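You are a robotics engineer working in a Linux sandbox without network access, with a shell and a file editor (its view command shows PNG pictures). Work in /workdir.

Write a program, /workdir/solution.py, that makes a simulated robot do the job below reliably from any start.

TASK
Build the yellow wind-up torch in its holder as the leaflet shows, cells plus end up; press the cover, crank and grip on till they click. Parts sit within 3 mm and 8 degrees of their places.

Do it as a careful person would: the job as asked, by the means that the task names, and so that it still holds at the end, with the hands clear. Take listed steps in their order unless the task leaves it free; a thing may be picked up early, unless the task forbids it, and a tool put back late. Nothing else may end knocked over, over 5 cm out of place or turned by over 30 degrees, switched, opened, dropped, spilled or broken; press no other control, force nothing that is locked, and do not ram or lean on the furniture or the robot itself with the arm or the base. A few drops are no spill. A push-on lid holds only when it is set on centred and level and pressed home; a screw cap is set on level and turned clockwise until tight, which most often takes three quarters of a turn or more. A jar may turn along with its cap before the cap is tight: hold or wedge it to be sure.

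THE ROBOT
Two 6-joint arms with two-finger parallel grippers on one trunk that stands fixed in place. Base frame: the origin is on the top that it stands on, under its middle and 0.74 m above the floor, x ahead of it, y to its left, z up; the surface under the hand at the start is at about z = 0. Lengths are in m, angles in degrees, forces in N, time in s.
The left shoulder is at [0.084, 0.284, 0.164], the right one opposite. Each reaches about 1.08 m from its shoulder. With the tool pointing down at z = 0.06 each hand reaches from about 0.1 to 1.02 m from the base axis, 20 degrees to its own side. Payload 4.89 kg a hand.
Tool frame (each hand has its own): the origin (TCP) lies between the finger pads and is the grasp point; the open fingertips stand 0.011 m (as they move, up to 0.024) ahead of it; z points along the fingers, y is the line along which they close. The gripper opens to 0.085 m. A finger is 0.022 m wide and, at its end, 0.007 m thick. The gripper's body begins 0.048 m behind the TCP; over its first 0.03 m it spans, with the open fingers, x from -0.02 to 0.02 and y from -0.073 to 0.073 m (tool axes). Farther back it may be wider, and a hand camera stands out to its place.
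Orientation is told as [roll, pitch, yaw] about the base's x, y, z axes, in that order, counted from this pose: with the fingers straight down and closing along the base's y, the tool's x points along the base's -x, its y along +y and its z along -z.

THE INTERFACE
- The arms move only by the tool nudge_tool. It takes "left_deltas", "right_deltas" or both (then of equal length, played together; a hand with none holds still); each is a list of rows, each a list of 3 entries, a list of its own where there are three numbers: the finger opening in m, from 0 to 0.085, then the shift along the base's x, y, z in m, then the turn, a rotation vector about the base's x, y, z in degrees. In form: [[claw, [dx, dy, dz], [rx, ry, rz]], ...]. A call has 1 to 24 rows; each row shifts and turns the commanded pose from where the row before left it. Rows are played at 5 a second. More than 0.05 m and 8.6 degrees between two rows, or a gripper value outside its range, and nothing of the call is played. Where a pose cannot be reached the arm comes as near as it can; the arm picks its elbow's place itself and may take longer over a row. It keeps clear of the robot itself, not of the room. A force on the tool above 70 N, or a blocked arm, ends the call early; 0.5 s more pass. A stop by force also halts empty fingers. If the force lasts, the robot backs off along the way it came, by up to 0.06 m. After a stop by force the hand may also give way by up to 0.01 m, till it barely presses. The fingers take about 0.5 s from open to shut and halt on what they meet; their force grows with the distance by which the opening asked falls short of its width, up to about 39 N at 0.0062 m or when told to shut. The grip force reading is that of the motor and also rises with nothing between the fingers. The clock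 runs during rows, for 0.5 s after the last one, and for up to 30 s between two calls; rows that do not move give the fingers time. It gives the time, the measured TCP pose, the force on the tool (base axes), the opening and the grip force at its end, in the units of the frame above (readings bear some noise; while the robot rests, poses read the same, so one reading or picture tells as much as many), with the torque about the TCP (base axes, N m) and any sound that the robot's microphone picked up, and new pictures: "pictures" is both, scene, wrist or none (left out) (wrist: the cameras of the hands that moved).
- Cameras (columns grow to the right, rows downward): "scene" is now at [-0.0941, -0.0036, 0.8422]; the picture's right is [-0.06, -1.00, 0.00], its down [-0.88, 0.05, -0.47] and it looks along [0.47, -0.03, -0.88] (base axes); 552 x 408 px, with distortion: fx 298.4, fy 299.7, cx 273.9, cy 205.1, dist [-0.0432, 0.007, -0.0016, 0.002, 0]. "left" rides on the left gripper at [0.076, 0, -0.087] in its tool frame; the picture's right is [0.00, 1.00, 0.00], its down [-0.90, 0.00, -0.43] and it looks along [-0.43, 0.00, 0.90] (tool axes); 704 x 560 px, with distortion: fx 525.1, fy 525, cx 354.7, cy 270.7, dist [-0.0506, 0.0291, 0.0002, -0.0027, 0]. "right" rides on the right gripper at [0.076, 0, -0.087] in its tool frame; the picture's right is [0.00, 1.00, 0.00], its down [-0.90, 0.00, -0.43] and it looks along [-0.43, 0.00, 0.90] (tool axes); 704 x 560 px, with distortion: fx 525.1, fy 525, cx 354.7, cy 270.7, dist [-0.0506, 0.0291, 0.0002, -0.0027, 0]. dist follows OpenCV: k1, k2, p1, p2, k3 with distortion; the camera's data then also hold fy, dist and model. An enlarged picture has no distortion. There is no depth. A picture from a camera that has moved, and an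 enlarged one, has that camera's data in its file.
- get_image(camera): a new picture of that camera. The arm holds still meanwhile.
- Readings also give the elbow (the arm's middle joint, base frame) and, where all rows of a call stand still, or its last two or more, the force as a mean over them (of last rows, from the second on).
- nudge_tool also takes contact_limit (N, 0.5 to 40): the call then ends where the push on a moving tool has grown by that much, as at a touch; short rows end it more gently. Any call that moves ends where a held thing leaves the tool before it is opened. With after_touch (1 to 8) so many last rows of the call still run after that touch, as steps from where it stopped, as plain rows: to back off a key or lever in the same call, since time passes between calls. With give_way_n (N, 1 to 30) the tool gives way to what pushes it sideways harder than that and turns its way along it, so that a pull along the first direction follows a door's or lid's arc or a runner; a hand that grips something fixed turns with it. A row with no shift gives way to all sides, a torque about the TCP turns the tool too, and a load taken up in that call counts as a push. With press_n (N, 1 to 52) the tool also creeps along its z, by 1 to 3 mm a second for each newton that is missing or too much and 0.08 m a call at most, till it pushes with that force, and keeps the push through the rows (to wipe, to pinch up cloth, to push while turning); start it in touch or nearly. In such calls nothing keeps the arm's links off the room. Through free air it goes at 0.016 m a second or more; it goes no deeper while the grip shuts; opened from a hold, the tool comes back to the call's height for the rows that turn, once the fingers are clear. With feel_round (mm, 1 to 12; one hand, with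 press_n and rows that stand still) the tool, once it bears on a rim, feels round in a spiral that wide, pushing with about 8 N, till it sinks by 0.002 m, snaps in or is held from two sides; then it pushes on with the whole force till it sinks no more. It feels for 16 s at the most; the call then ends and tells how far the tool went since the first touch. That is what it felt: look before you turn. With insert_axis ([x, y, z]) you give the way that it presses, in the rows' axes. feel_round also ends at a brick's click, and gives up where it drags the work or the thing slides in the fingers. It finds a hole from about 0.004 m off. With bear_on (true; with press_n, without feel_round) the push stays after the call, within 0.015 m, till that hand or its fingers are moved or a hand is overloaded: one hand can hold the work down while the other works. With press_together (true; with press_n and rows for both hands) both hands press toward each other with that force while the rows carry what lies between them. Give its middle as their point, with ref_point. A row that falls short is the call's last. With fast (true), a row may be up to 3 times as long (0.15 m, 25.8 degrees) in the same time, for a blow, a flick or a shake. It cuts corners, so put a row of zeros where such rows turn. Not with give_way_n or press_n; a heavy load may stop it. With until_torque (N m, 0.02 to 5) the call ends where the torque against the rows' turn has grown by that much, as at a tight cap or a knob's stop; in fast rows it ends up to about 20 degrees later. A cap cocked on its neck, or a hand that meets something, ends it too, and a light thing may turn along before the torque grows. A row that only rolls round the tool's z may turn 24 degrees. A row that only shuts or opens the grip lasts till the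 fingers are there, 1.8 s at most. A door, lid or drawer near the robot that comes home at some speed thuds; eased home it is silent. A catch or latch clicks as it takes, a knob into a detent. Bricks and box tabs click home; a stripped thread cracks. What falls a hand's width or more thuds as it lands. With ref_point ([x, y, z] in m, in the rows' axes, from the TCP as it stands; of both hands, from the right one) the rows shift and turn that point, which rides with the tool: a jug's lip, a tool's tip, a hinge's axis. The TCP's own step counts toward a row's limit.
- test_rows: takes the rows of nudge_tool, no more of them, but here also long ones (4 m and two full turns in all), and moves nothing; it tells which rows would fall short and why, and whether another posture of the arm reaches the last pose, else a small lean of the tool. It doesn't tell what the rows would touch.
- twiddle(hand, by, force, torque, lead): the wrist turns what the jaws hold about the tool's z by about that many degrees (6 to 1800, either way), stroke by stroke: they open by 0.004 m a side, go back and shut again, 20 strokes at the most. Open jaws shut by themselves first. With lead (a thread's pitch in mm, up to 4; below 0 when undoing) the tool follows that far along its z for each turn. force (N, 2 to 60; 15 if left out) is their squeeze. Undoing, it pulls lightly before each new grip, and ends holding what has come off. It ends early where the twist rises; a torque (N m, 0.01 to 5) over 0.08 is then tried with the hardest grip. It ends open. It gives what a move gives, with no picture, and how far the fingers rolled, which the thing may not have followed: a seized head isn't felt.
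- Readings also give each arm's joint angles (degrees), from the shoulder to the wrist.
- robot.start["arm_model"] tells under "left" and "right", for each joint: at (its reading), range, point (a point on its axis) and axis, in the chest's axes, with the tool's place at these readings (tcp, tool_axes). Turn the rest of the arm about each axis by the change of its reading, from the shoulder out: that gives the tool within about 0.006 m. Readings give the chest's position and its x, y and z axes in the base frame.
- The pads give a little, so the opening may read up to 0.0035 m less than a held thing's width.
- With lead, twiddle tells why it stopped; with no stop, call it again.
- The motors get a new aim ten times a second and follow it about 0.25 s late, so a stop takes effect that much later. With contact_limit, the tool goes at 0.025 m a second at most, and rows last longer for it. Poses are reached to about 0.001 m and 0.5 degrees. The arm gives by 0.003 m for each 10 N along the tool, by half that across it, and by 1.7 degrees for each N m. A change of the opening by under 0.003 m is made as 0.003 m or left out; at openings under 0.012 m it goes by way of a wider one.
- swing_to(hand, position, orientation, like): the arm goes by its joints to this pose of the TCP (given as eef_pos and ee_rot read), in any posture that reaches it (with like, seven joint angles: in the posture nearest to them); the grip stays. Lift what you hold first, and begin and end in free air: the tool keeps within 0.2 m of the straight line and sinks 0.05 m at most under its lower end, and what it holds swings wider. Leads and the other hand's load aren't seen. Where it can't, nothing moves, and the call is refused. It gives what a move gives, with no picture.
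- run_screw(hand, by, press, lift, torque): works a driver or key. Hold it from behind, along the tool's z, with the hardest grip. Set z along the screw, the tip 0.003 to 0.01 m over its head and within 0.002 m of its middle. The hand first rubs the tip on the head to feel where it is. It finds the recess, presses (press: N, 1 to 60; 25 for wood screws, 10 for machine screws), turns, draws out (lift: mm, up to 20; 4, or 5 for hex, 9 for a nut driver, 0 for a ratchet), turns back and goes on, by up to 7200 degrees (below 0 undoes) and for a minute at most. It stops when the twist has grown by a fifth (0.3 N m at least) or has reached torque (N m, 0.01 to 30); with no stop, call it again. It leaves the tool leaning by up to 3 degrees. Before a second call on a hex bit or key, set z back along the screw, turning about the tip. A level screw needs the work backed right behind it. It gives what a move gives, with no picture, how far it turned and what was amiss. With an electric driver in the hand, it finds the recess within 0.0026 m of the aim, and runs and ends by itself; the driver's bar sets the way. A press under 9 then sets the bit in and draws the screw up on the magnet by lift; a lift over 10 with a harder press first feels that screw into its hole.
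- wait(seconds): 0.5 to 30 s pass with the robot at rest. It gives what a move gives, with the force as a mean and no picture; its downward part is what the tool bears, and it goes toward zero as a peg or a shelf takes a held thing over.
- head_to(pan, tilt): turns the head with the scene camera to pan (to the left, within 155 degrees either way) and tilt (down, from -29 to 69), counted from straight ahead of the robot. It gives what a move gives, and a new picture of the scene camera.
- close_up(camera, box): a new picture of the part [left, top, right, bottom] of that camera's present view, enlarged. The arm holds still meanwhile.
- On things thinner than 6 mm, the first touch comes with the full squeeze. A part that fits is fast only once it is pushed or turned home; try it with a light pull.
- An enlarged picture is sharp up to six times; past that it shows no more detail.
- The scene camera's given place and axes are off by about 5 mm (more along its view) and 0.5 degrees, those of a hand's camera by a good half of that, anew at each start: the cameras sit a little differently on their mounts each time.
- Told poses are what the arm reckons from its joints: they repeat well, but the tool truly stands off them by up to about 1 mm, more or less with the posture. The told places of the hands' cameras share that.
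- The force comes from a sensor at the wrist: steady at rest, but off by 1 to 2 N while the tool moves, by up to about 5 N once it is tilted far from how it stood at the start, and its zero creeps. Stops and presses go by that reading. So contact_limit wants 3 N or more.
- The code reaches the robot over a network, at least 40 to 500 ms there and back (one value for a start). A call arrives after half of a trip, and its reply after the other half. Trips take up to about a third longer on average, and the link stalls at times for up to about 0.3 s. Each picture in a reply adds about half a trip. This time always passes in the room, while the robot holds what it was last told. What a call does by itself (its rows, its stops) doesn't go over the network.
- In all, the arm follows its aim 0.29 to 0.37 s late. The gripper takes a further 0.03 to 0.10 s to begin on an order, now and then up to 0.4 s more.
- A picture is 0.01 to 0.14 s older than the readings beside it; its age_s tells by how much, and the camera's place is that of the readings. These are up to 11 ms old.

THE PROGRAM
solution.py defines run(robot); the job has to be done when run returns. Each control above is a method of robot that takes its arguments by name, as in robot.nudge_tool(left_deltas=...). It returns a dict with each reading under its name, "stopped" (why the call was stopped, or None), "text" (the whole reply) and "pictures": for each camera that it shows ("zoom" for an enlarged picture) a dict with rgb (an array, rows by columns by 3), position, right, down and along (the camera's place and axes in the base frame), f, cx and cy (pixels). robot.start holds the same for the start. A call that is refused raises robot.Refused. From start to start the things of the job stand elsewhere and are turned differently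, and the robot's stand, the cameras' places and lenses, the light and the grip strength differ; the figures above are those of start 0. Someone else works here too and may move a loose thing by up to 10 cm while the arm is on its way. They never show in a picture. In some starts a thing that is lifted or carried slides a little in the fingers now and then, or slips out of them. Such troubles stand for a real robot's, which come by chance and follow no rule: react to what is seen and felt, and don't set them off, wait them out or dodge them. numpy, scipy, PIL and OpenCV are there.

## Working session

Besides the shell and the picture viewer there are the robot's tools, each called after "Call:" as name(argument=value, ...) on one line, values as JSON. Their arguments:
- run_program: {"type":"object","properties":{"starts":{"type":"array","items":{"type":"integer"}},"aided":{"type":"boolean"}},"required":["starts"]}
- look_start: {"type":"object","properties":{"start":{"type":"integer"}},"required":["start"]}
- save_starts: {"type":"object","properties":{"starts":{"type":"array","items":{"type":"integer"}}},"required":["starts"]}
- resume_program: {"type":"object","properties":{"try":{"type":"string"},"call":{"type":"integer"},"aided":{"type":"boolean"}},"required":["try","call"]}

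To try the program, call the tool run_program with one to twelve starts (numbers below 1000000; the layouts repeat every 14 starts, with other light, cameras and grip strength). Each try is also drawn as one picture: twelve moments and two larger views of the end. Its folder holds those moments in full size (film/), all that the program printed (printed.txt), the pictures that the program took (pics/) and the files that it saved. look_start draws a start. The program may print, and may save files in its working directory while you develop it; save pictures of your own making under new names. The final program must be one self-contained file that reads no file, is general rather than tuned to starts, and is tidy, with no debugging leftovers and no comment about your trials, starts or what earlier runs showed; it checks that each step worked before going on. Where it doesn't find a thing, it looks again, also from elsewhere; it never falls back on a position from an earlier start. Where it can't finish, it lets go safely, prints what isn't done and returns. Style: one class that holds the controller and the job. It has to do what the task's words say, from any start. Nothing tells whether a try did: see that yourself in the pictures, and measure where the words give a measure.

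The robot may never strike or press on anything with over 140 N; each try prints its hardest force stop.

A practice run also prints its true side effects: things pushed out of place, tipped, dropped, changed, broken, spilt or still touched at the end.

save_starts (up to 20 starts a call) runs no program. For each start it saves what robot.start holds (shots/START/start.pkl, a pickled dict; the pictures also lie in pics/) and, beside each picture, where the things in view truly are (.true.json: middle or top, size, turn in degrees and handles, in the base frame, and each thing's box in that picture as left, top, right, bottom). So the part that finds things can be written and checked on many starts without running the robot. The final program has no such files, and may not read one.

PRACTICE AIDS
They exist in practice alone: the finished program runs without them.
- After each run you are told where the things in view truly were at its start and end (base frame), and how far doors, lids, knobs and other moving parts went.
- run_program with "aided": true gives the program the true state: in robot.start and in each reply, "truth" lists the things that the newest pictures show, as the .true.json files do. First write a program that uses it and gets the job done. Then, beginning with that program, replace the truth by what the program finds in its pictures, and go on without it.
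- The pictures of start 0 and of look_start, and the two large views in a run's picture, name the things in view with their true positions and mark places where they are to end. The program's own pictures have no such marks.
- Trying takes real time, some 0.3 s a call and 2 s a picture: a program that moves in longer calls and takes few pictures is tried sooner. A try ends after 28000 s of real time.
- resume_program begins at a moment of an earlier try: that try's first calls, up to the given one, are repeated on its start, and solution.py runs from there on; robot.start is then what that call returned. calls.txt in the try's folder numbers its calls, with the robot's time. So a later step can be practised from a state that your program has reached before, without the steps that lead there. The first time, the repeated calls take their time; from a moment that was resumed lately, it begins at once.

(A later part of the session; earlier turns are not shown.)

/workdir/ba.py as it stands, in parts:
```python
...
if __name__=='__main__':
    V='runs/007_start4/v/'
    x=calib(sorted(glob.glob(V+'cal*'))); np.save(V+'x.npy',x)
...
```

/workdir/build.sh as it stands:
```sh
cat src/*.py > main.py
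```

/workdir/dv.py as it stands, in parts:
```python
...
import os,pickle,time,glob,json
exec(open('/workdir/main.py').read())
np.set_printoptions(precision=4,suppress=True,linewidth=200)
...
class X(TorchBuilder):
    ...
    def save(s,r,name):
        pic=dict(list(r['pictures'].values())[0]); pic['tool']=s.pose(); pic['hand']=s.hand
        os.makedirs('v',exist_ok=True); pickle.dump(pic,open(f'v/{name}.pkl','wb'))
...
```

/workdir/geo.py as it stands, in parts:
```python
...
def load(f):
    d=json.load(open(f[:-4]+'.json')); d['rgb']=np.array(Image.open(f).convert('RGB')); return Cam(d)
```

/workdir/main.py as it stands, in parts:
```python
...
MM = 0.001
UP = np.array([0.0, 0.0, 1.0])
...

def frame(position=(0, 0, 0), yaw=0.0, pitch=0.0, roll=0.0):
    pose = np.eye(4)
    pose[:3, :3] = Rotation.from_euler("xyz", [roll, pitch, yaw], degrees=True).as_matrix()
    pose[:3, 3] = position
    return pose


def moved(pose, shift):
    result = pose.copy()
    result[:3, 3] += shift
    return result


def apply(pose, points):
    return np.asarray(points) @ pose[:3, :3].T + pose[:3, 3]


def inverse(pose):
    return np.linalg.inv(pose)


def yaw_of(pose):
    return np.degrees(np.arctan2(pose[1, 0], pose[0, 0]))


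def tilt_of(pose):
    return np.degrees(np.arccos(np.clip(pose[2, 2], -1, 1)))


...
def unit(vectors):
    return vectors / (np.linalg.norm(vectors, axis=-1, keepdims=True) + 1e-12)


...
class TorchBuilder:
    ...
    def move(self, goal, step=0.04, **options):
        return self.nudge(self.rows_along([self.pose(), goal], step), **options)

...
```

View /workdir/tmp/m.png

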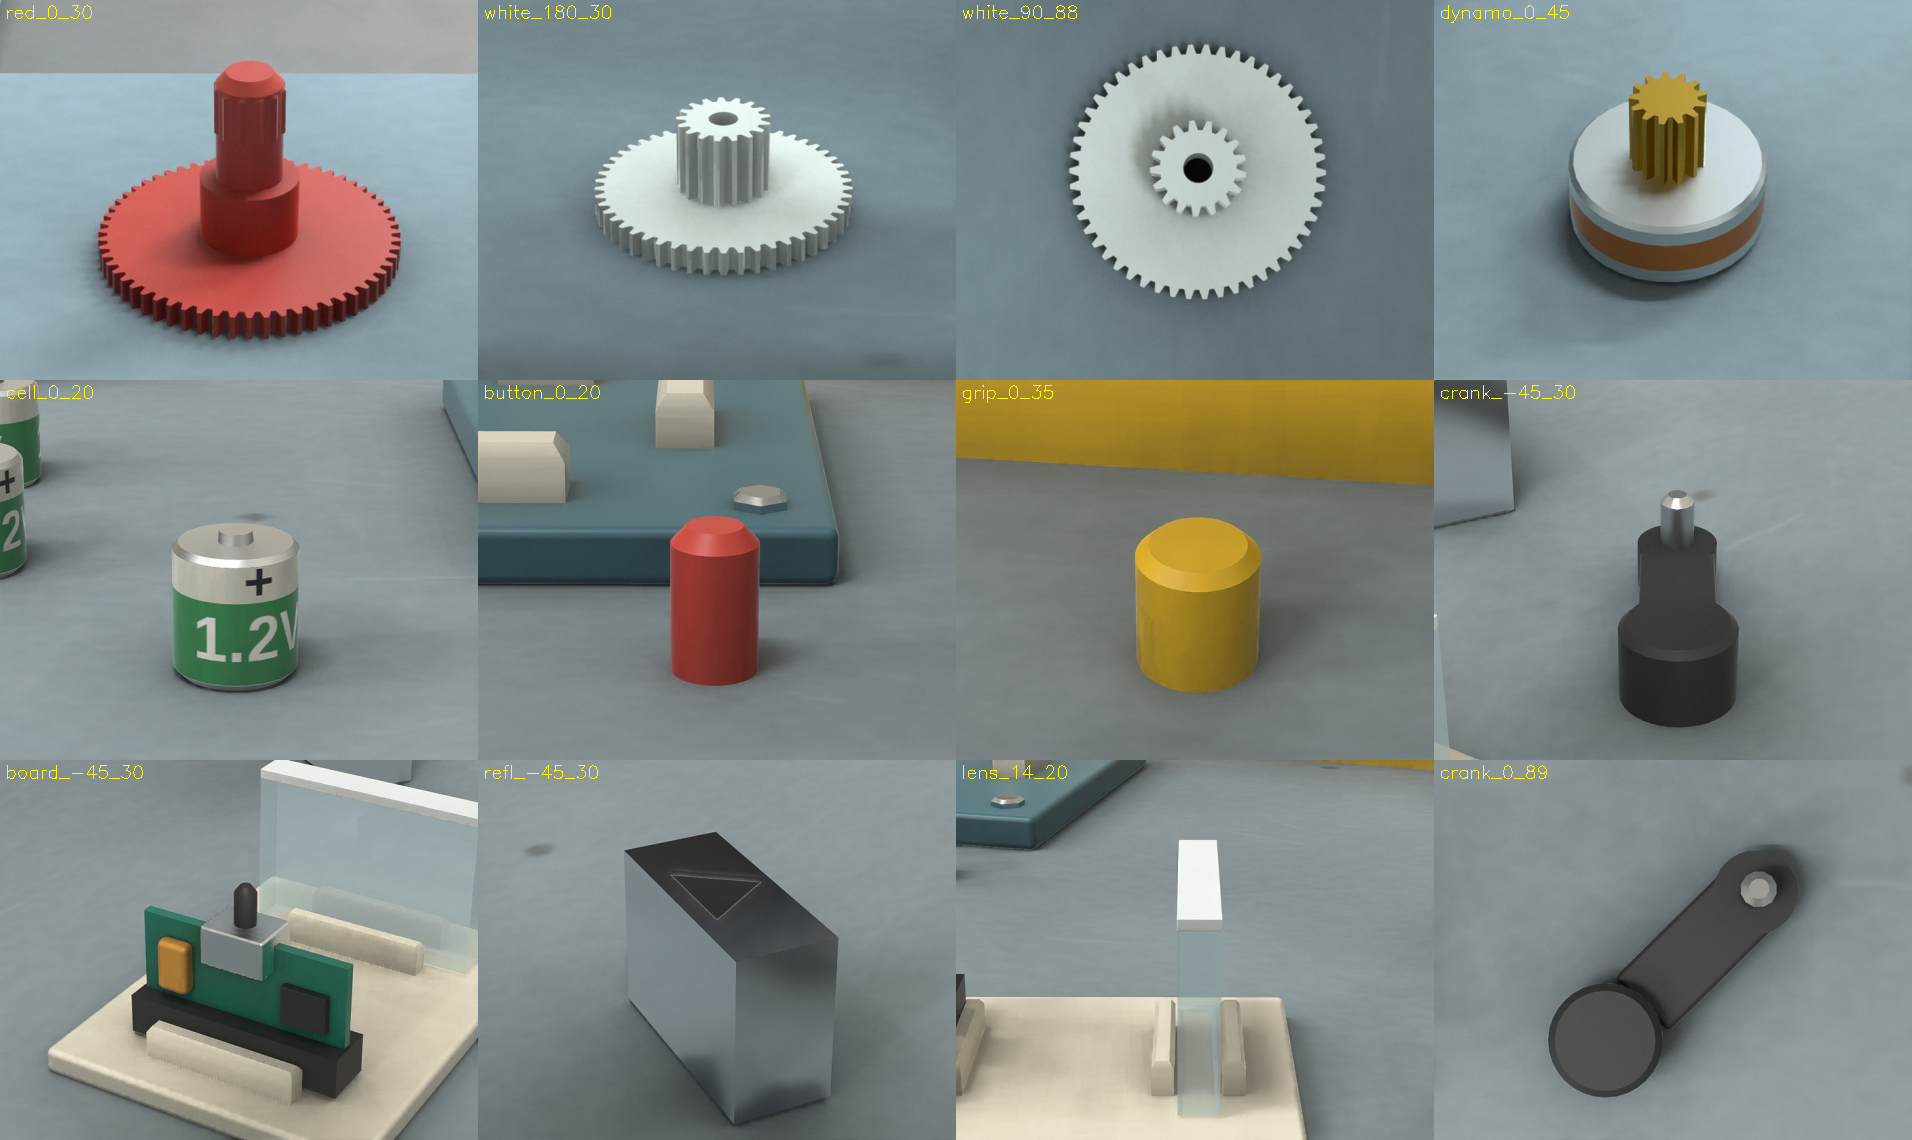

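View /workdir/tmp/m2.png

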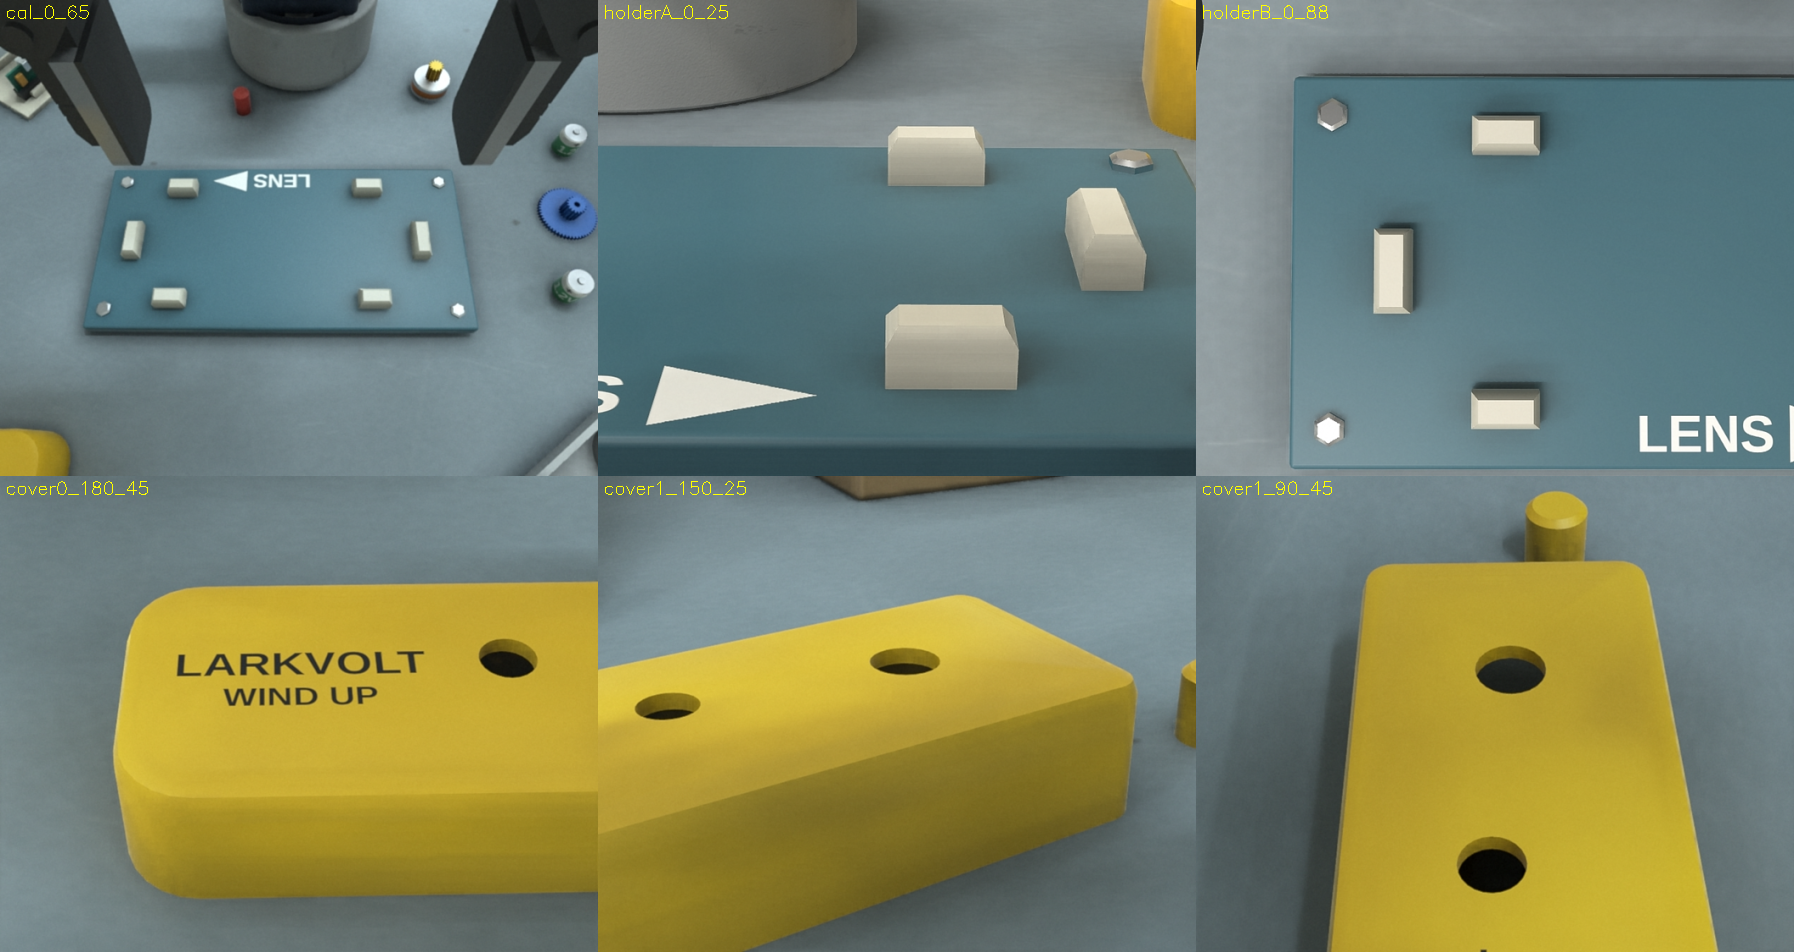

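```bash
cd /workdir && cat > src/30_shapes.py <<'EOF'


# Shapes, given in mm. Each is a mesh: its edges (two ends and the two faces' normals) and triangles.

def circle(radius, count=36):
    angles = np.linspace(0, 2 * np.pi, count, endpoint=False)
    return radius * np.column_stack([np.cos(angles), np.sin(angles)])


def cogs(teeth, tip, root, tip_share=0.14, root_share=0.28):
    angles = (np.arange(teeth)[:, None] + [-root_share, -tip_share, tip_share, root_share]).ravel() * 2 * np.pi / teeth
    return np.tile([root, tip, tip, root], teeth)[:, None] * np.column_stack([np.cos(angles), np.sin(angles)])


def rectangle(length, width):
    return np.array([(1, 1), (-1, 1), (-1, -1), (1, -1)]) * (length / 2, width / 2)


def torch_outline(inset=0.0):
    corners = []
    for quarter, corner in enumerate(rectangle(145, 56)):
        radius = 6.0 if corner[0] > 0 else 14.0
        arc = np.roll(circle(max(radius - inset, 0.5), 24), -6 * quarter, axis=0)[:7]
        corners.append(corner - np.sign(corner) * max(radius, inset + 0.5) + arc)
    return np.vstack(corners)


def loft(levels, at=(0, 0)):
    """The skin over a series of (outline, height), running up the outside and on inward."""
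    rings = MM * np.array([np.column_stack([outline + at, np.full(len(outline), z)]) for outline, z in levels])
    ahead = np.roll(rings, -1, axis=1)
    normals = unit(unit(np.cross(ahead[1:] - rings[:-1], rings[1:] - ahead[:-1]) * 1e6))
    below = np.concatenate([0 * normals[:1] - UP, normals])
    above = np.concatenate([normals, 0 * normals[:1] - UP])
    edges = np.concatenate([np.stack([rings, ahead, below, above], axis=2),
                            np.stack([rings[:-1], rings[1:], np.roll(normals, 1, axis=1), normals], axis=2)])
    triangles = np.concatenate([np.stack([rings[:-1], ahead[:-1], ahead[1:]], axis=2),
                                np.stack([rings[:-1], ahead[1:], rings[1:]], axis=2)])
    return SimpleNamespace(edges=edges.reshape(-1, 4, 3), triangles=triangles.reshape(-1, 3, 3))


def prism(outline, low, high, at=(0, 0)):
    return loft([(outline, low), (outline, high), (0 * outline + outline.mean(axis=0), high)], at)


def lathe(profile, at=(0, 0), count=36):
    return loft([(circle(radius, count), z) for radius, z in profile], at)


def block(levels, at=(0, 0)):
    """A closed loft over rectangles, given as (length, width, height)."""
    levels = [*levels, (0, 0, levels[-1][2])]
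    return loft([(rectangle(length, width), z) for length, width, z in levels], at)


def joined(*shapes):
    return SimpleNamespace(edges=np.concatenate([shape.edges for shape in shapes]),
                           triangles=np.concatenate([shape.triangles for shape in shapes]))


def placed(shape, pose):
    edges = shape.edges @ pose[:3, :3].T
    edges[:, :2] += pose[:3, 3]
    return SimpleNamespace(edges=edges, triangles=apply(pose, shape.triangles))
EOF
cat > src/40_vision.py <<'EOF'


# Fitting shapes to pictures by their edges.

def make_view(rgb, camera, focal, centre):
    """A picture without distortion, with its camera's pose and its colour gradients."""
    image = cv2.GaussianBlur(np.sqrt(rgb.astype(np.float32) + 4), (0, 0), 0.9)
    image *= 10 / np.median(image)
    slopes = [cv2.Sobel(image, cv2.CV_32F, dx, 1 - dx, scale=1 / 8) for dx in (1, 0)]
    return SimpleNamespace(rgb=rgb, camera=camera, focal=focal, centre=np.array(centre), slopes=slopes, hidden=[],
                           faint=max(0.03, 2.5 * float(np.median(np.linalg.norm(slopes[0], axis=2)))))


def reduced(view, factor):
    rgb = cv2.resize(view.rgb, None, fx=1 / factor, fy=1 / factor, interpolation=cv2.INTER_AREA)
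    result = make_view(rgb, view.camera, view.focal / factor, (view.centre + 0.5) / factor - 0.5)
    result.hidden = view.hidden
    return result


def project(view, points):
    local = apply(inverse(view.camera), points)
    return local[..., :2] / np.maximum(local[..., 2:], MM) * view.focal + view.centre


def back_project(view, pixel, height):
    ray = view.camera[:3, :3] @ np.append((pixel - view.centre) / view.focal, 1)
    return view.camera[:3, 3] + ray * (height - view.camera[2, 3]) / ray[2]


def pixel_size(view, point):
    return np.linalg.norm(point - view.camera[:3, 3]) / view.focal


def in_picture(view, pixels):
    return ((pixels > 3) & (pixels < np.array(view.rgb.shape[1::-1]) - 4)).all(axis=-1)


def sample(image, pixels):
    pixels = np.asarray(pixels, np.float32)
    return cv2.remap(image, pixels[..., 0], pixels[..., 1], cv2.INTER_LINEAR, borderMode=cv2.BORDER_CONSTANT)


def unhidden(eye, points, triangles):
    corners, rays = triangles - eye, points - eye
    corners = corners[np.abs(np.linalg.det(corners)) > 1e-13]
    u, v, w = np.linalg.inv(corners).transpose(2, 0, 1) @ rays.T
    return ~((np.minimum(np.minimum(u, v), w) >= 0) & (u + v + w > 1 + 0.3 * MM / np.linalg.norm(rays, axis=1))).any(0)


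def edge_marks(view, shape, pose, count=500):
    """Points, in the shape's frame, along the creases and outlines that the view should show."""
    eye = apply(inverse(pose), view.camera[:3, 3])
    start, end, first, second = np.moveaxis(shape.edges, 1, 0)
    facing = [((eye - start) * normal).sum(axis=1) > 0 for normal in (first, second)]
    outline = facing[0] != facing[1]
    index = np.flatnonzero(outline | (facing[0] & ((first * second).sum(axis=1) < 0.87)))
    ends = project(view, apply(pose, shape.edges[index, :2]))
    lengths = np.linalg.norm(ends[:, 1] - ends[:, 0], axis=1)
    near = (ends.max(axis=1) > 0).all(axis=1) & (ends.min(axis=1) < view.rgb.shape[1::-1]).all(axis=1)
    sums = np.cumsum(np.append(0, lengths * near))
    spots = np.arange(0.5, sums[-1], max(sums[-1] / count, 1.5))
    which = np.searchsorted(sums, spots) - 1
    index, share = index[which], (spots - sums[which]) / lengths[which]
    points = start[index] + share[:, None] * (end - start)[index]
    tangents = unit(ends[which, 1] - ends[which, 0])
    triangles = np.concatenate([shape.triangles, *(apply(inverse(pose), other) for other in view.hidden)])
    seen = in_picture(view, project(view, apply(pose, points))) & unhidden(eye, points, triangles)
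    return SimpleNamespace(points=points[seen], normals=tangents[seen, ::-1] * (1, -1), index=index[seen],
                           share=share[seen], weights=np.where(outline[index[seen]], 1.0, 0.6))


def edge_strength(slopes, normals):
    """How strongly the picture changes along the normals, and not across them."""
    x, y = normals[..., :1], normals[..., 1:]
    return np.maximum(np.linalg.norm(slopes[0] * x + slopes[1] * y, axis=-1)
                      - np.linalg.norm(slopes[1] * x - slopes[0] * y, axis=-1), 0)


def edge_offsets(view, marks, pose, reach):
    """For each mark the way in pixels to the likeliest edge, its weight, and the pixels per metre of shift."""
    points = apply(pose, marks.points)
    pixels = project(view, points)
    steps = np.arange(-reach - 1, reach + 2)
    spots = pixels[:, None] + steps[:, None] * marks.normals[:, None]
    strength = edge_strength([sample(slope, spots) for slope in view.slopes], marks.normals[:, None])
    before, middle, after = strength[:, :-2], strength[:, 1:-1], strength[:, 2:]
    clarity = middle ** 2 / (middle ** 2 + (2 * view.faint) ** 2) * ((middle > before) & (middle >= after))
    best = np.arange(len(points)), (clarity * np.exp(-(steps[1:-1] / reach) ** 2)).argmax(axis=1)
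    bend = np.minimum(before[best] - 2 * middle[best] + after[best], -1e-9)
    offsets = steps[1:-1][best[1]] + np.clip(0.5 * (before[best] - after[best]) / bend, -0.5, 0.5)
    depth = (points - view.camera[:3, 3]) @ view.camera[:3, 2]
    gain = np.column_stack([marks.normals * view.focal, -((pixels - view.centre) * marks.normals).sum(axis=1)])
    weights = marks.weights * clarity[best] / (1 + (offsets / (0.4 * reach)) ** 2) ** 2
    return SimpleNamespace(points=points, offsets=offsets, weights=weights, clarity=clarity[best],
                           gain=gain @ view.camera[:3, :3].T / depth[:, None])


def twisted(pose, twist):
    """A pose after a small shift and turn (radians) in its own axes."""
    change = frame(twist[:3])
    change[:3, :3] = Rotation.from_rotvec(twist[3:]).as_matrix()
    return pose @ change


def twist_gain(found, pose):
    axes = pose[:3, :3]
    return np.hstack([found.gain @ axes, np.cross(found.points - pose[:3, 3], found.gain) @ axes])


def support(views, shape, pose):
    """The share of a shape's visible edges that the views bear out."""
    hits = total = 1e-9
    for view in views:
        marks = edge_marks(view, shape, pose)
        if len(marks.points):
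            found = edge_offsets(view, marks, pose, 3)
            hits += marks.weights @ (found.clarity * np.exp(-(found.offsets / 1.5) ** 2))
            total += marks.weights.sum()
    return hits / max(total, 20)


def refine(views, shape, pose, spread, reaches=(6, 4, 3, 2, 2)):
    """Draws a pose onto the views' edges; spread (mm, degrees; own axes) is how freely it may move."""
    scale = np.array(spread, float) * np.repeat([MM, np.pi / 180], 3)
    total = np.zeros(6)
    for round_, reach in enumerate(np.repeat(reaches, 2)):
        if round_ % 4 == 0:
            marks = [edge_marks(view, shape, pose) for view in views]
        matrix, vector = 40 * np.eye(6), -40 * total
        for view, mark in zip(views, marks):
            if len(mark.points):
                found = edge_offsets(view, mark, pose, reach)
                gain = twist_gain(found, pose) * scale
                matrix += gain.T @ (gain * found.weights[:, None])
                vector += gain.T @ (found.offsets * found.weights)
        step = np.linalg.solve(matrix, vector)
        total += step
        pose = twisted(pose, step * scale)
    return pose


def edge_maps(view, directions=12):
    if not hasattr(view, "maps"):
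        maps = []
        for normal in circle(1, 2 * directions)[:directions].astype(np.float32):
            strength = edge_strength(view.slopes, normal)
            clarity = strength ** 2 / (strength ** 2 + (2 * view.faint) ** 2)
            maps.append(clarity * strength / (cv2.dilate(strength, np.ones((3, 3))) + 1e-6))
        view.maps = np.array(maps)
    return view.maps


def search(view, shape, poses, reach):
    """The best of some poses after shifting each one level by up to reach (m), and its score."""
    size = pixel_size(view, poses[0][:3, 3])
    if reach / size > 45:
        return search(reduced(view, 2), shape, poses, reach)
    span = int(np.ceil(reach / size))
    maps = np.pad(edge_maps(view), ((0, 0), (span, span), (span, span)), constant_values=0.1)
    best = poses[0], 0.0
    for pose in poses:
        marks = edge_marks(view, shape, pose, 300)
        if len(marks.points) < 20:
            continue
        points = apply(pose, marks.points)
        bins = np.rint(np.arctan2(marks.normals[:, 1], marks.normals[:, 0]) / np.pi * len(maps)).astype(int) % len(maps)
        scores = sum(weight * maps[k, v:v + 2 * span + 1, u:u + 2 * span + 1]
                     for (u, v), k, weight in zip(np.rint(project(view, points)).astype(int), bins, marks.weights))
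        scores = cv2.GaussianBlur(scores, (0, 0), 0.7) / marks.weights.sum()
        if scores.max() > best[1]:
            shift = np.array(np.unravel_index(scores.argmax(), scores.shape))[::-1] - span
            middle = points.mean(axis=0)
            best = moved(pose, back_project(view, project(view, middle) + shift, middle[2]) - middle), scores.max()
    return best
EOF
sh build.sh
cat > fitdev.py <<'EOF'
import re,sys,glob,pickle,time
exec(open('/workdir/main.py').read())
np.set_printoptions(precision=3,suppress=True,linewidth=200)
from PIL import Image
def view_of(d,x=None):
    A=np.array([d['right'],d['down'],d['along']],float); U,_,V=np.linalg.svd(A); A=U@V; p=np.array(d['position'],float)
    if x is not None: p=p+A.T@x[:3]; A=Rotation.from_rotvec(x[3:6]).as_matrix()@A
    T=np.eye(4); T[:3,:3]=A.T; T[:3,3]=p; rgb=d['rgb']
    if 'dist' in d and np.any(d['dist']):
        K=np.array([[d['f'],0,d['cx']],[0,d.get('fy',d['f']),d['cy']],[0,0,1.]]); K2=K.copy(); K2[1,1]=d['f']
        rgb=cv2.undistort(rgb,K,np.array(d['dist'],float),None,K2)
    return make_view(rgb,T,d['f'],(d['cx'],d['cy']))
def LV(pat):
    out=[]
    for f in sorted(glob.glob(pat)):
        xf=f.rsplit('/',1)[0]+'/x.npy'
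        v=view_of(pickle.load(open(f,'rb')),np.load(xf) if glob.glob(xf) else None); v.name=f; out.append(v)
    return out
def draw(v,items,crop=True,size=480,flip=True,count=1500):
    im=v.rgb.copy(); allp=[]
    k=2; im=cv2.resize(im,None,fx=k,fy=k,interpolation=cv2.INTER_CUBIC)
    for shape,pose in items:
        m=edge_marks(v,shape,pose,count)
        if not len(m.points): continue
        f=edge_offsets(v,m,pose,3); px=(project(v,f.points)+.5)*k-.5; allp.append(px)
        for p,o,c in zip(px,f.offsets,f.clarity):
            cv2.circle(im,(int(p[0]*16),int(p[1]*16)),16,(0,255,0) if abs(o)<1.2 and c>.3 else (255,0,255),-1,cv2.LINE_AA,4)
    if crop and allp:
        P=np.vstack(allp); c=(P.min(0)+P.max(0))/2; h=(P.max(0)-P.min(0)).max()/2*1.12+8
    else: c=np.array(im.shape[1::-1])/2; h=c.max()
    s=size/(2*h); im=cv2.GaussianBlur(im,(0,0),max(.01,.4/s)) if s<.8 else im
    im=cv2.warpAffine(im,np.array([[s,0,size/2-s*c[0]],[0,s,size/2-s*c[1]]]),(size,size),flags=cv2.INTER_LINEAR)
    return np.ascontiguousarray(im[::-1,::-1]) if flip else im
def sheet(ims,out='tmp/m.png',cols=4):
    ims=list(ims)
    while len(ims)%cols: ims.append(ims[0]*0)
    Image.fromarray(np.vstack([np.hstack(ims[i:i+cols]) for i in range(0,len(ims),cols)])).save(out)
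NUM=re.compile(r'(?<![\w.])(\d+\.\d+)(?![\w.])')
def tune(src,groups,reaches=(8,8,6,6,4,4,3,3,3,2,2),pspread=(2,2,.3,.1,.1,3),sig=0.7,count=1500,jit=0.15):
    """floats in src are tuned. groups: list of [views,pose]. each view gets a small own shift too"""
    names=NUM.findall(src); p0=np.array([float(n) for n in names]); p=p0.copy(); n=len(p)
    def text(p,fmt='%r'):
        it=iter(p); return NUM.sub(lambda m:(fmt%float(next(it))),src)
    def build(p): return eval(text(p,'(%r)'),globals())
    sc=np.array(pspread,float)*np.repeat([MM,np.pi/180],3); nv=sum(len(g[0]) for g in groups)
    N=n+6*len(groups)+2*nv; tot=np.zeros(N)
    for reach in reaches:
        S=build(p); D=[(build(p+np.eye(n)[i]*.01).edges[:,:2]-S.edges[:,:2])/.01 for i in range(n)]
        H=np.eye(N)*5; b=-5*tot; iv=0
        for gi,(vs,T) in enumerate(groups):
            for v in vs:
                m=edge_marks(v,S,T,count)
                if len(m.points):
                    f=edge_offsets(v,m,T,reach); J=np.zeros((len(m.points),N)); g=f.gain@T[:3,:3]
                    for i in range(n): d=D[i][m.index]; J[:,i]=((d[:,0]+m.share[:,None]*(d[:,1]-d[:,0]))*g).sum(1)*sig
                    J[:,n+6*gi:n+6*gi+6]=twist_gain(f,T)*sc
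                    k=n+6*len(groups)+2*iv; J[:,k:k+2]=-(f.gain@v.camera[:3,:2])*jit*MM*0.2
                    H+=J.T@(J*f.weights[:,None]); b+=J.T@(f.offsets*f.weights)
                iv+=1
        st=np.linalg.solve(H,b); tot+=st; p=p+st[:n]*sig; iv=0
        for gi,g in enumerate(groups):
            g[1]=twisted(g[1],st[n+6*gi:n+6*gi+6]*sc)
            for v in g[0]:
                k=n+6*len(groups)+2*iv; v.camera=twisted(v.camera,np.r_[st[k:k+2]*jit*MM*0.2,0,0,0,0]); iv+=1
    S=build(p); print(text(p,'%.2f'))
    for vs,T in groups: print('  at',T[:3,3]*1000,'yaw %.2f tilt %.2f'%(yaw_of(T),tilt_of(T)),'support',np.array([support([v],S,T) for v in vs]))
    return S
A='runs/007_start4/v/'; B='runs/008_start10/v/'
def start(src,vs,pos,yaws=(0,),reach=.006):
    S=eval(src,globals()); T,s=search(vs[0],S,[frame(pos,y) for y in yaws],reach)
    T=refine(vs[:1],S,T,(2,2,0,0,0,3)); T=refine(vs,S,T,(2,2,.3,0,0,3),(12,8,6,4))
    return [vs,T]
EOF
cat > tmp/t1.py <<'EOF'
import sys; sys.path.insert(0,'/workdir')
from fitdev import *
t0=time.time()
src='''joined(block([(200.0,96.0,0),(200.0,96.0,7.3),(198.5,94.5,8)]),
 *[block([(16.0,8.0,8),(16.0,8.0,13.0),(13.0,4.0,17.0)],(x*52.0,y*32.5)) for x in (1,-1) for y in (1,-1)],
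 *[block([(8.0,20.0,8),(8.0,20.0,13.0),(4.0,17.0,17.0)],(x*77.0,0)) for x in (1,-1)])'''
vb=LV(B+'cal_*'); va=LV(A+'cal_*')
g=[start(src,vb,(.162,-.017,0),range(-96,-84,1),.012),start(src,va,(.129,.012,0),range(84,96,1),.012)]
S=tune(src,g)
print(time.time()-t0)
h=LV(A+'holder*')
sheet([draw(v,[(S,g[0][1])],size=600) for v in vb[:2]]+[draw(v,[(S,g[1][1])],size=600) for v in va[:2]+h],cols=3)
EOF
python tmp/t1.py
```

```text
joined(block([(199.92,94.48,0),(200.06,96.03,6.19),(198.66,95.08,8)]),
 *[block([(17.90,8.38,8),(16.04,8.85,13.03),(12.64,5.89,16.41)],(x*51.99,y*32.71)) for x in (1,-1) for y in (1,-1)],
 *[block([(4.50,19.79,8),(6.68,20.41,12.13),(3.66,17.35,16.39)],(x*76.74,0)) for x in (1,-1)])
  at [164.235  -9.825   0.721] yaw -89.99 tilt 0.15 support [0.477 0.618 0.538 0.473 0.545 0.6  ]
  at [135.125  11.024   0.041] yaw 89.73 tilt 0.21 support [0.573 0.551 0.605 0.665 0.605 0.549 0.556]
3.1420657634735107
```

View /workdir/tmp/m.png

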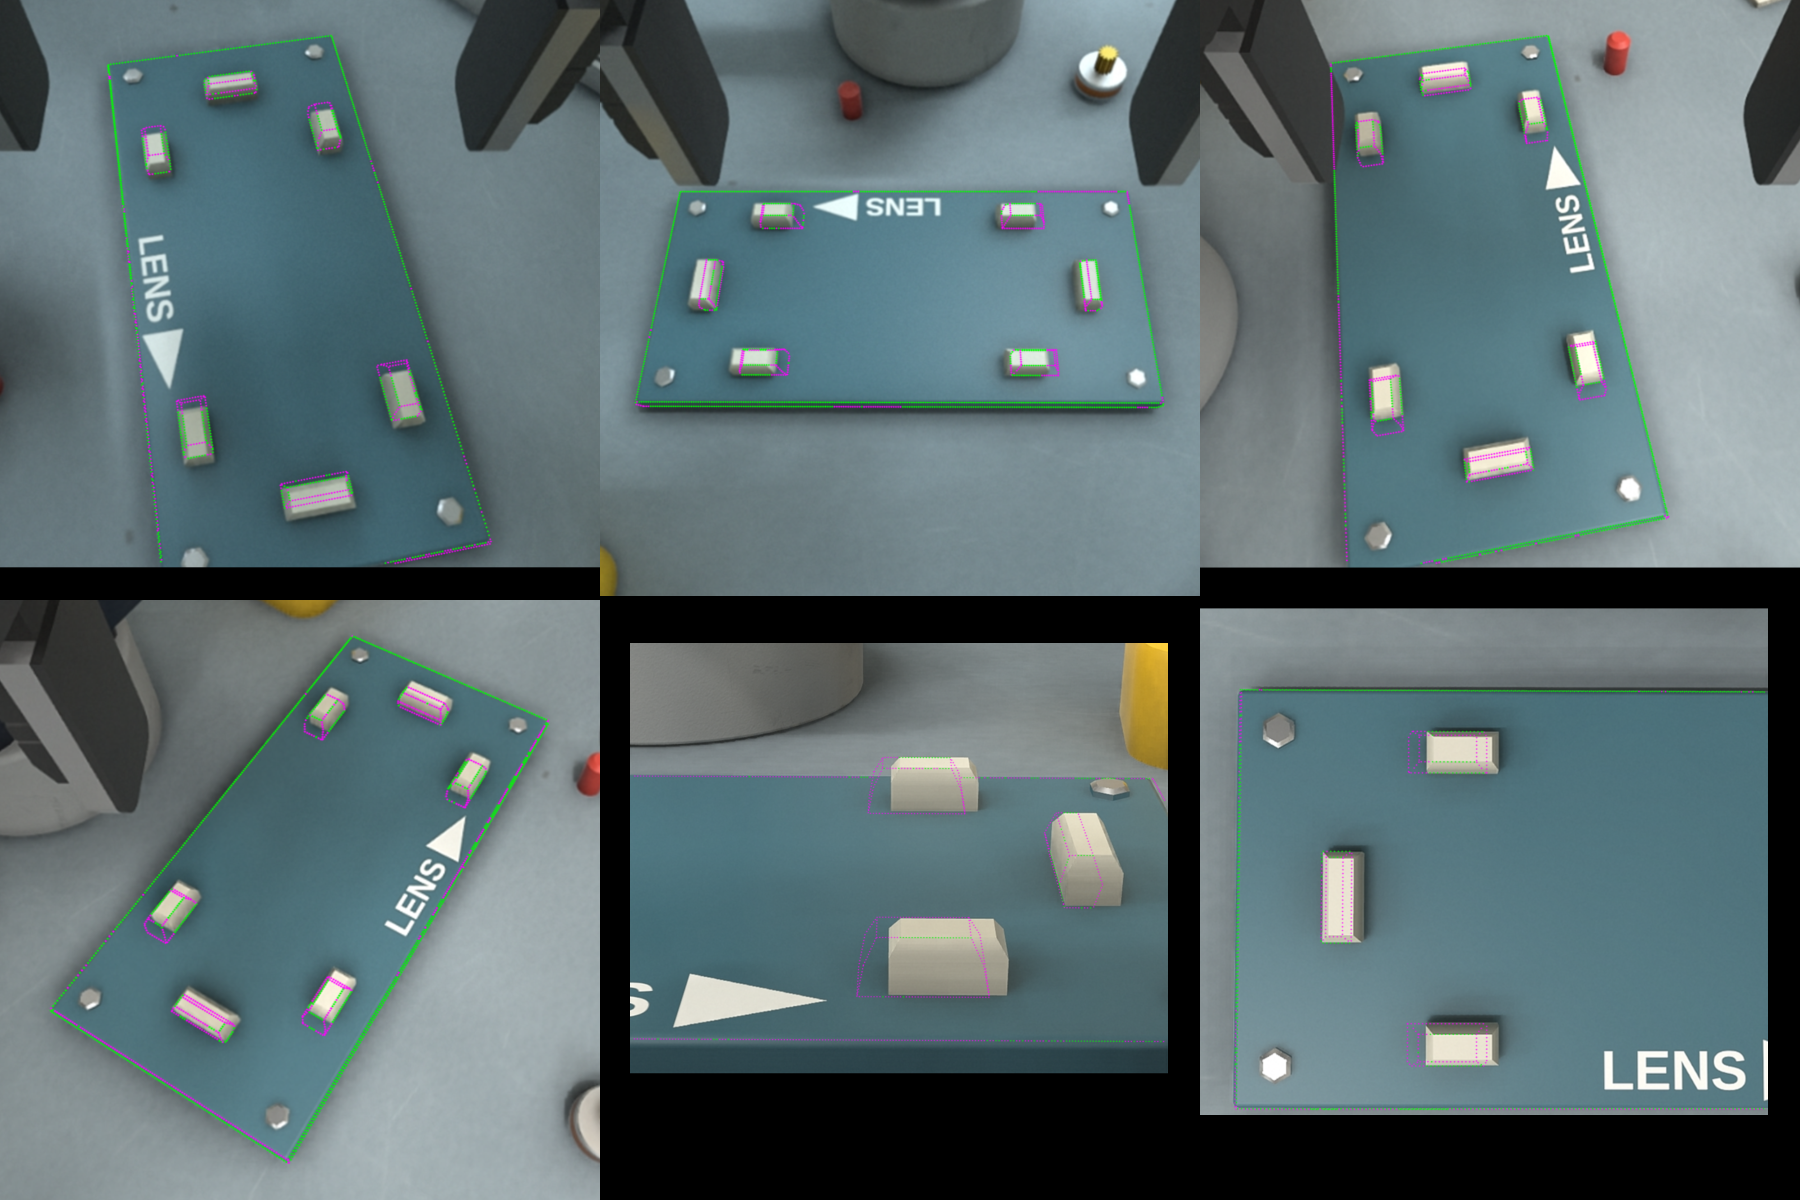

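```bash
cd /workdir && cat > tmp/t1.py <<'EOF'
import sys; sys.path.insert(0,'/workdir')
from fitdev import *
src='''joined(block([(200.0,96.0,0),(200.0,96.0,7.3),(198.7,94.7,8)]),
 *[block([(16.0,9.0,8),(16.0,9.0,13.0),(13.0,5.0,17.0)],(x,y*33.0)) for x in (55.5,-48.5) for y in (1,-1)],
 *[block([(9.0,20.0,8),(9.0,20.0,13.0),(5.0,17.0,17.0)],(x*77.5,0)) for x in (1,-1)],
 prism(np.array([(38.0,-38.0),(20.0,-31.5),(20.0,-44.5)]),8,8.1))'''
vb=LV(B+'cal_*'); va=LV(A+'cal_*');h=LV(A+'holder*')
g=[start(src,vb,(.162,-.017,0),range(-96,-84,1),.012),start(src,va+h,(.129,.012,0),range(84,96,1),.012)]
S=tune(src,g,jit=.3)
sheet([draw(v,[(S,g[0][1])],size=600) for v in vb[1:2]]+[draw(v,[(S,g[1][1])],size=600) for v in h],cols=3)
EOF
python tmp/t1.py
cat > tmp/t2.py <<'EOF'
import sys; sys.path.insert(0,'/workdir')
from fitdev import *
src='''joined(loft([(torch_outline(),0),(torch_outline(),11.0),(torch_outline(3.0),11.0),(torch_outline(3.0),3)]),
 lathe([(14.2,3),(14.2,7.3),(13.0,7.3),(12.4,5.0),(12.4,3)],(-54.7,-8.0)),
 lathe([(4.0,3),(4.0,14.0),(1.5,14.0),(1.5,22.0),(0.6,23.6),(0,23.6)],(-42.0,6.45),24),
 lathe([(4.0,3),(4.0,18.2),(1.5,18.2),(1.5,26.2),(0.6,27.8),(0,27.8)],(-24.5,-5.3),24),
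 lathe([(4.0,3),(4.0,22.4),(1.5,22.4),(1.5,30.4),(0.6,32.0),(0,32.0)],(-3.5,4.0),24),
 *[joined(lathe([(8.6,3),(8.6,9.0),(7.5,9.0),(7.4,3)],(24.4,y)),lathe([(4.0,3),(4.0,3.3),(0,3.3)],(24.4,y),24)) for y in (-16.0,0,16.0)],
 block([(1.6,28.0,3),(1.6,28.0,7.5),(0.8,28.0,9.0)],(34.1,0)),
 block([(2.2,28.0,3),(2.2,28.0,7.5),(1.2,28.0,9.0)],(44.9,0)),
 block([(1.6,28.0,3),(1.6,28.0,7.5),(0.8,28.0,9.0)],(62.1,0)),
 *[block([(8.0,2.0,3),(8.0,2.0,7.5),(7.0,0.8,9.0)],(39.3,y*18.5)) for y in (1,-1)],
 *[block([(13.0,2.0,3),(13.0,2.0,7.5),(12.0,0.8,9.0)],(53.5,y*19.5)) for y in (1,-1)],
 *[block([(6.0,2.4,3),(6.0,2.4,13.0),(5.0,0.8,16.0)],(66.2,y*21.0)) for y in (1,-1)],
 *[block([(8.0,2.4,3),(8.0,2.4,14.0),(6.5,0.8,17.0)],(x,y*23.6)) for y in (1,-1) for x in (-10.4,39.3)],
 block([(2.4,8.0,3),(2.4,8.0,14.0),(0.8,6.5,17.0)],(-68.0,8.5)))'''
vs=LV(B+'case*')
vs=vs[6:]+vs[:6]
g=[[vs,frame((.3082,.1092,.0003),-55)]]
S=eval(src); g[0][1]=refine(vs,S,g[0][1],(2,2,.3,.1,.1,2),(16,12,8,6))
S=tune(src,g,jit=.3)
sheet([draw(v,[(S,g[0][1])],size=640) for v in (vs[1],vs[4],vs[5],vs[7],vs[9],vs[0])],'tmp/m2.png',cols=3)
EOF
python tmp/t2.py
```

```text
joined(block([(199.94,94.73,0),(200.26,95.97,5.94),(198.37,94.95,8)]),
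 *[block([(15.99,8.57,8),(16.06,8.70,13.46),(13.31,5.83,16.19)],(x,y*32.68)) for x in (55.54,-48.39) for y in (1,-1)],
 *[block([(7.44,20.01,8),(10.51,19.59,14.67),(5.33,16.92,17.68)],(x*77.76,0)) for x in (1,-1)],
 prism(np.array([(39.35,-39.03),(19.89,-31.98),(19.93,-45.86)]),8,8.39))
  at [164.224  -9.765   0.978] yaw -90.00 tilt 0.13 support [0.565 0.692 0.641 0.566 0.608 0.686]
  at [135.068  10.892   0.21 ] yaw 89.74 tilt 0.16 support [0.667 0.649 0.702 0.749 0.675 0.66  0.673 0.582 0.812]
joined(loft([(torch_outline(),0),(torch_outline(),11.13),(torch_outline(2.96),10.98),(torch_outline(2.95),3)]),
 lathe([(14.46,3),(14.53,7.39),(13.20,8.02),(12.30,4.99),(12.37,3)],(-54.55,-8.01)),
 lathe([(3.72,3),(3.83,14.03),(1.46,13.98),(1.53,21.97),(0.61,23.57),(0,23.60)],(-41.96,6.42),24),
 lathe([(3.69,3),(3.82,18.03),(1.43,17.98),(1.55,25.93),(0.56,27.57),(0,27.81)],(-24.40,-5.33),24),
 lathe([(3.72,3),(3.82,22.03),(1.47,22.02),(1.56,30.04),(0.44,31.88),(0,31.97)],(-3.34,4.13),24),
 *[joined(lathe([(8.67,3),(8.69,9.01),(7.42,9.00),(7.45,3)],(24.47,y)),lathe([(3.98,3),(4.00,3.04),(0,3.30)],(24.45,y),24)) for y in (-16.36,0,16.35)],
 block([(1.66,28.10,3),(1.85,28.19,7.97),(0.70,27.98,9.04)],(34.29,0)),
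 block([(2.19,28.15,3),(2.36,28.09,7.56),(1.27,27.96,9.10)],(44.99,0)),
 block([(1.16,28.02,3),(1.57,28.00,7.73),(0.43,28.04,9.11)],(62.31,0)),
 *[block([(8.04,2.29,3),(8.12,2.36,7.73),(6.72,0.75,9.02)],(39.49,y*18.56)) for y in (1,-1)],
 *[block([(13.04,2.32,3),(13.17,2.32,7.78),(11.79,0.73,9.01)],(54.02,y*19.58)) for y in (1,-1)],
 *[block([(5.84,2.51,3),(5.92,2.53,13.22),(5.03,0.48,16.03)],(66.45,y*20.68)) for y in (1,-1)],
 *[block([(7.99,2.81,3),(8.09,2.80,14.98),(5.66,0.31,17.00)],(x,y*23.43)) for y in (1,-1) for x in (-10.54,39.47)],
 block([(2.94,7.21,3),(2.72,7.23,14.22),(0.37,6.64,17.05)],(-68.02,8.54)))
  at [307.529 109.604   0.486] yaw -54.99 tilt 0.09 support [0.74  0.689 0.669 0.746 0.745 0.688 0.685 0.621 0.742 0.58  0.601 0.69 ]
```

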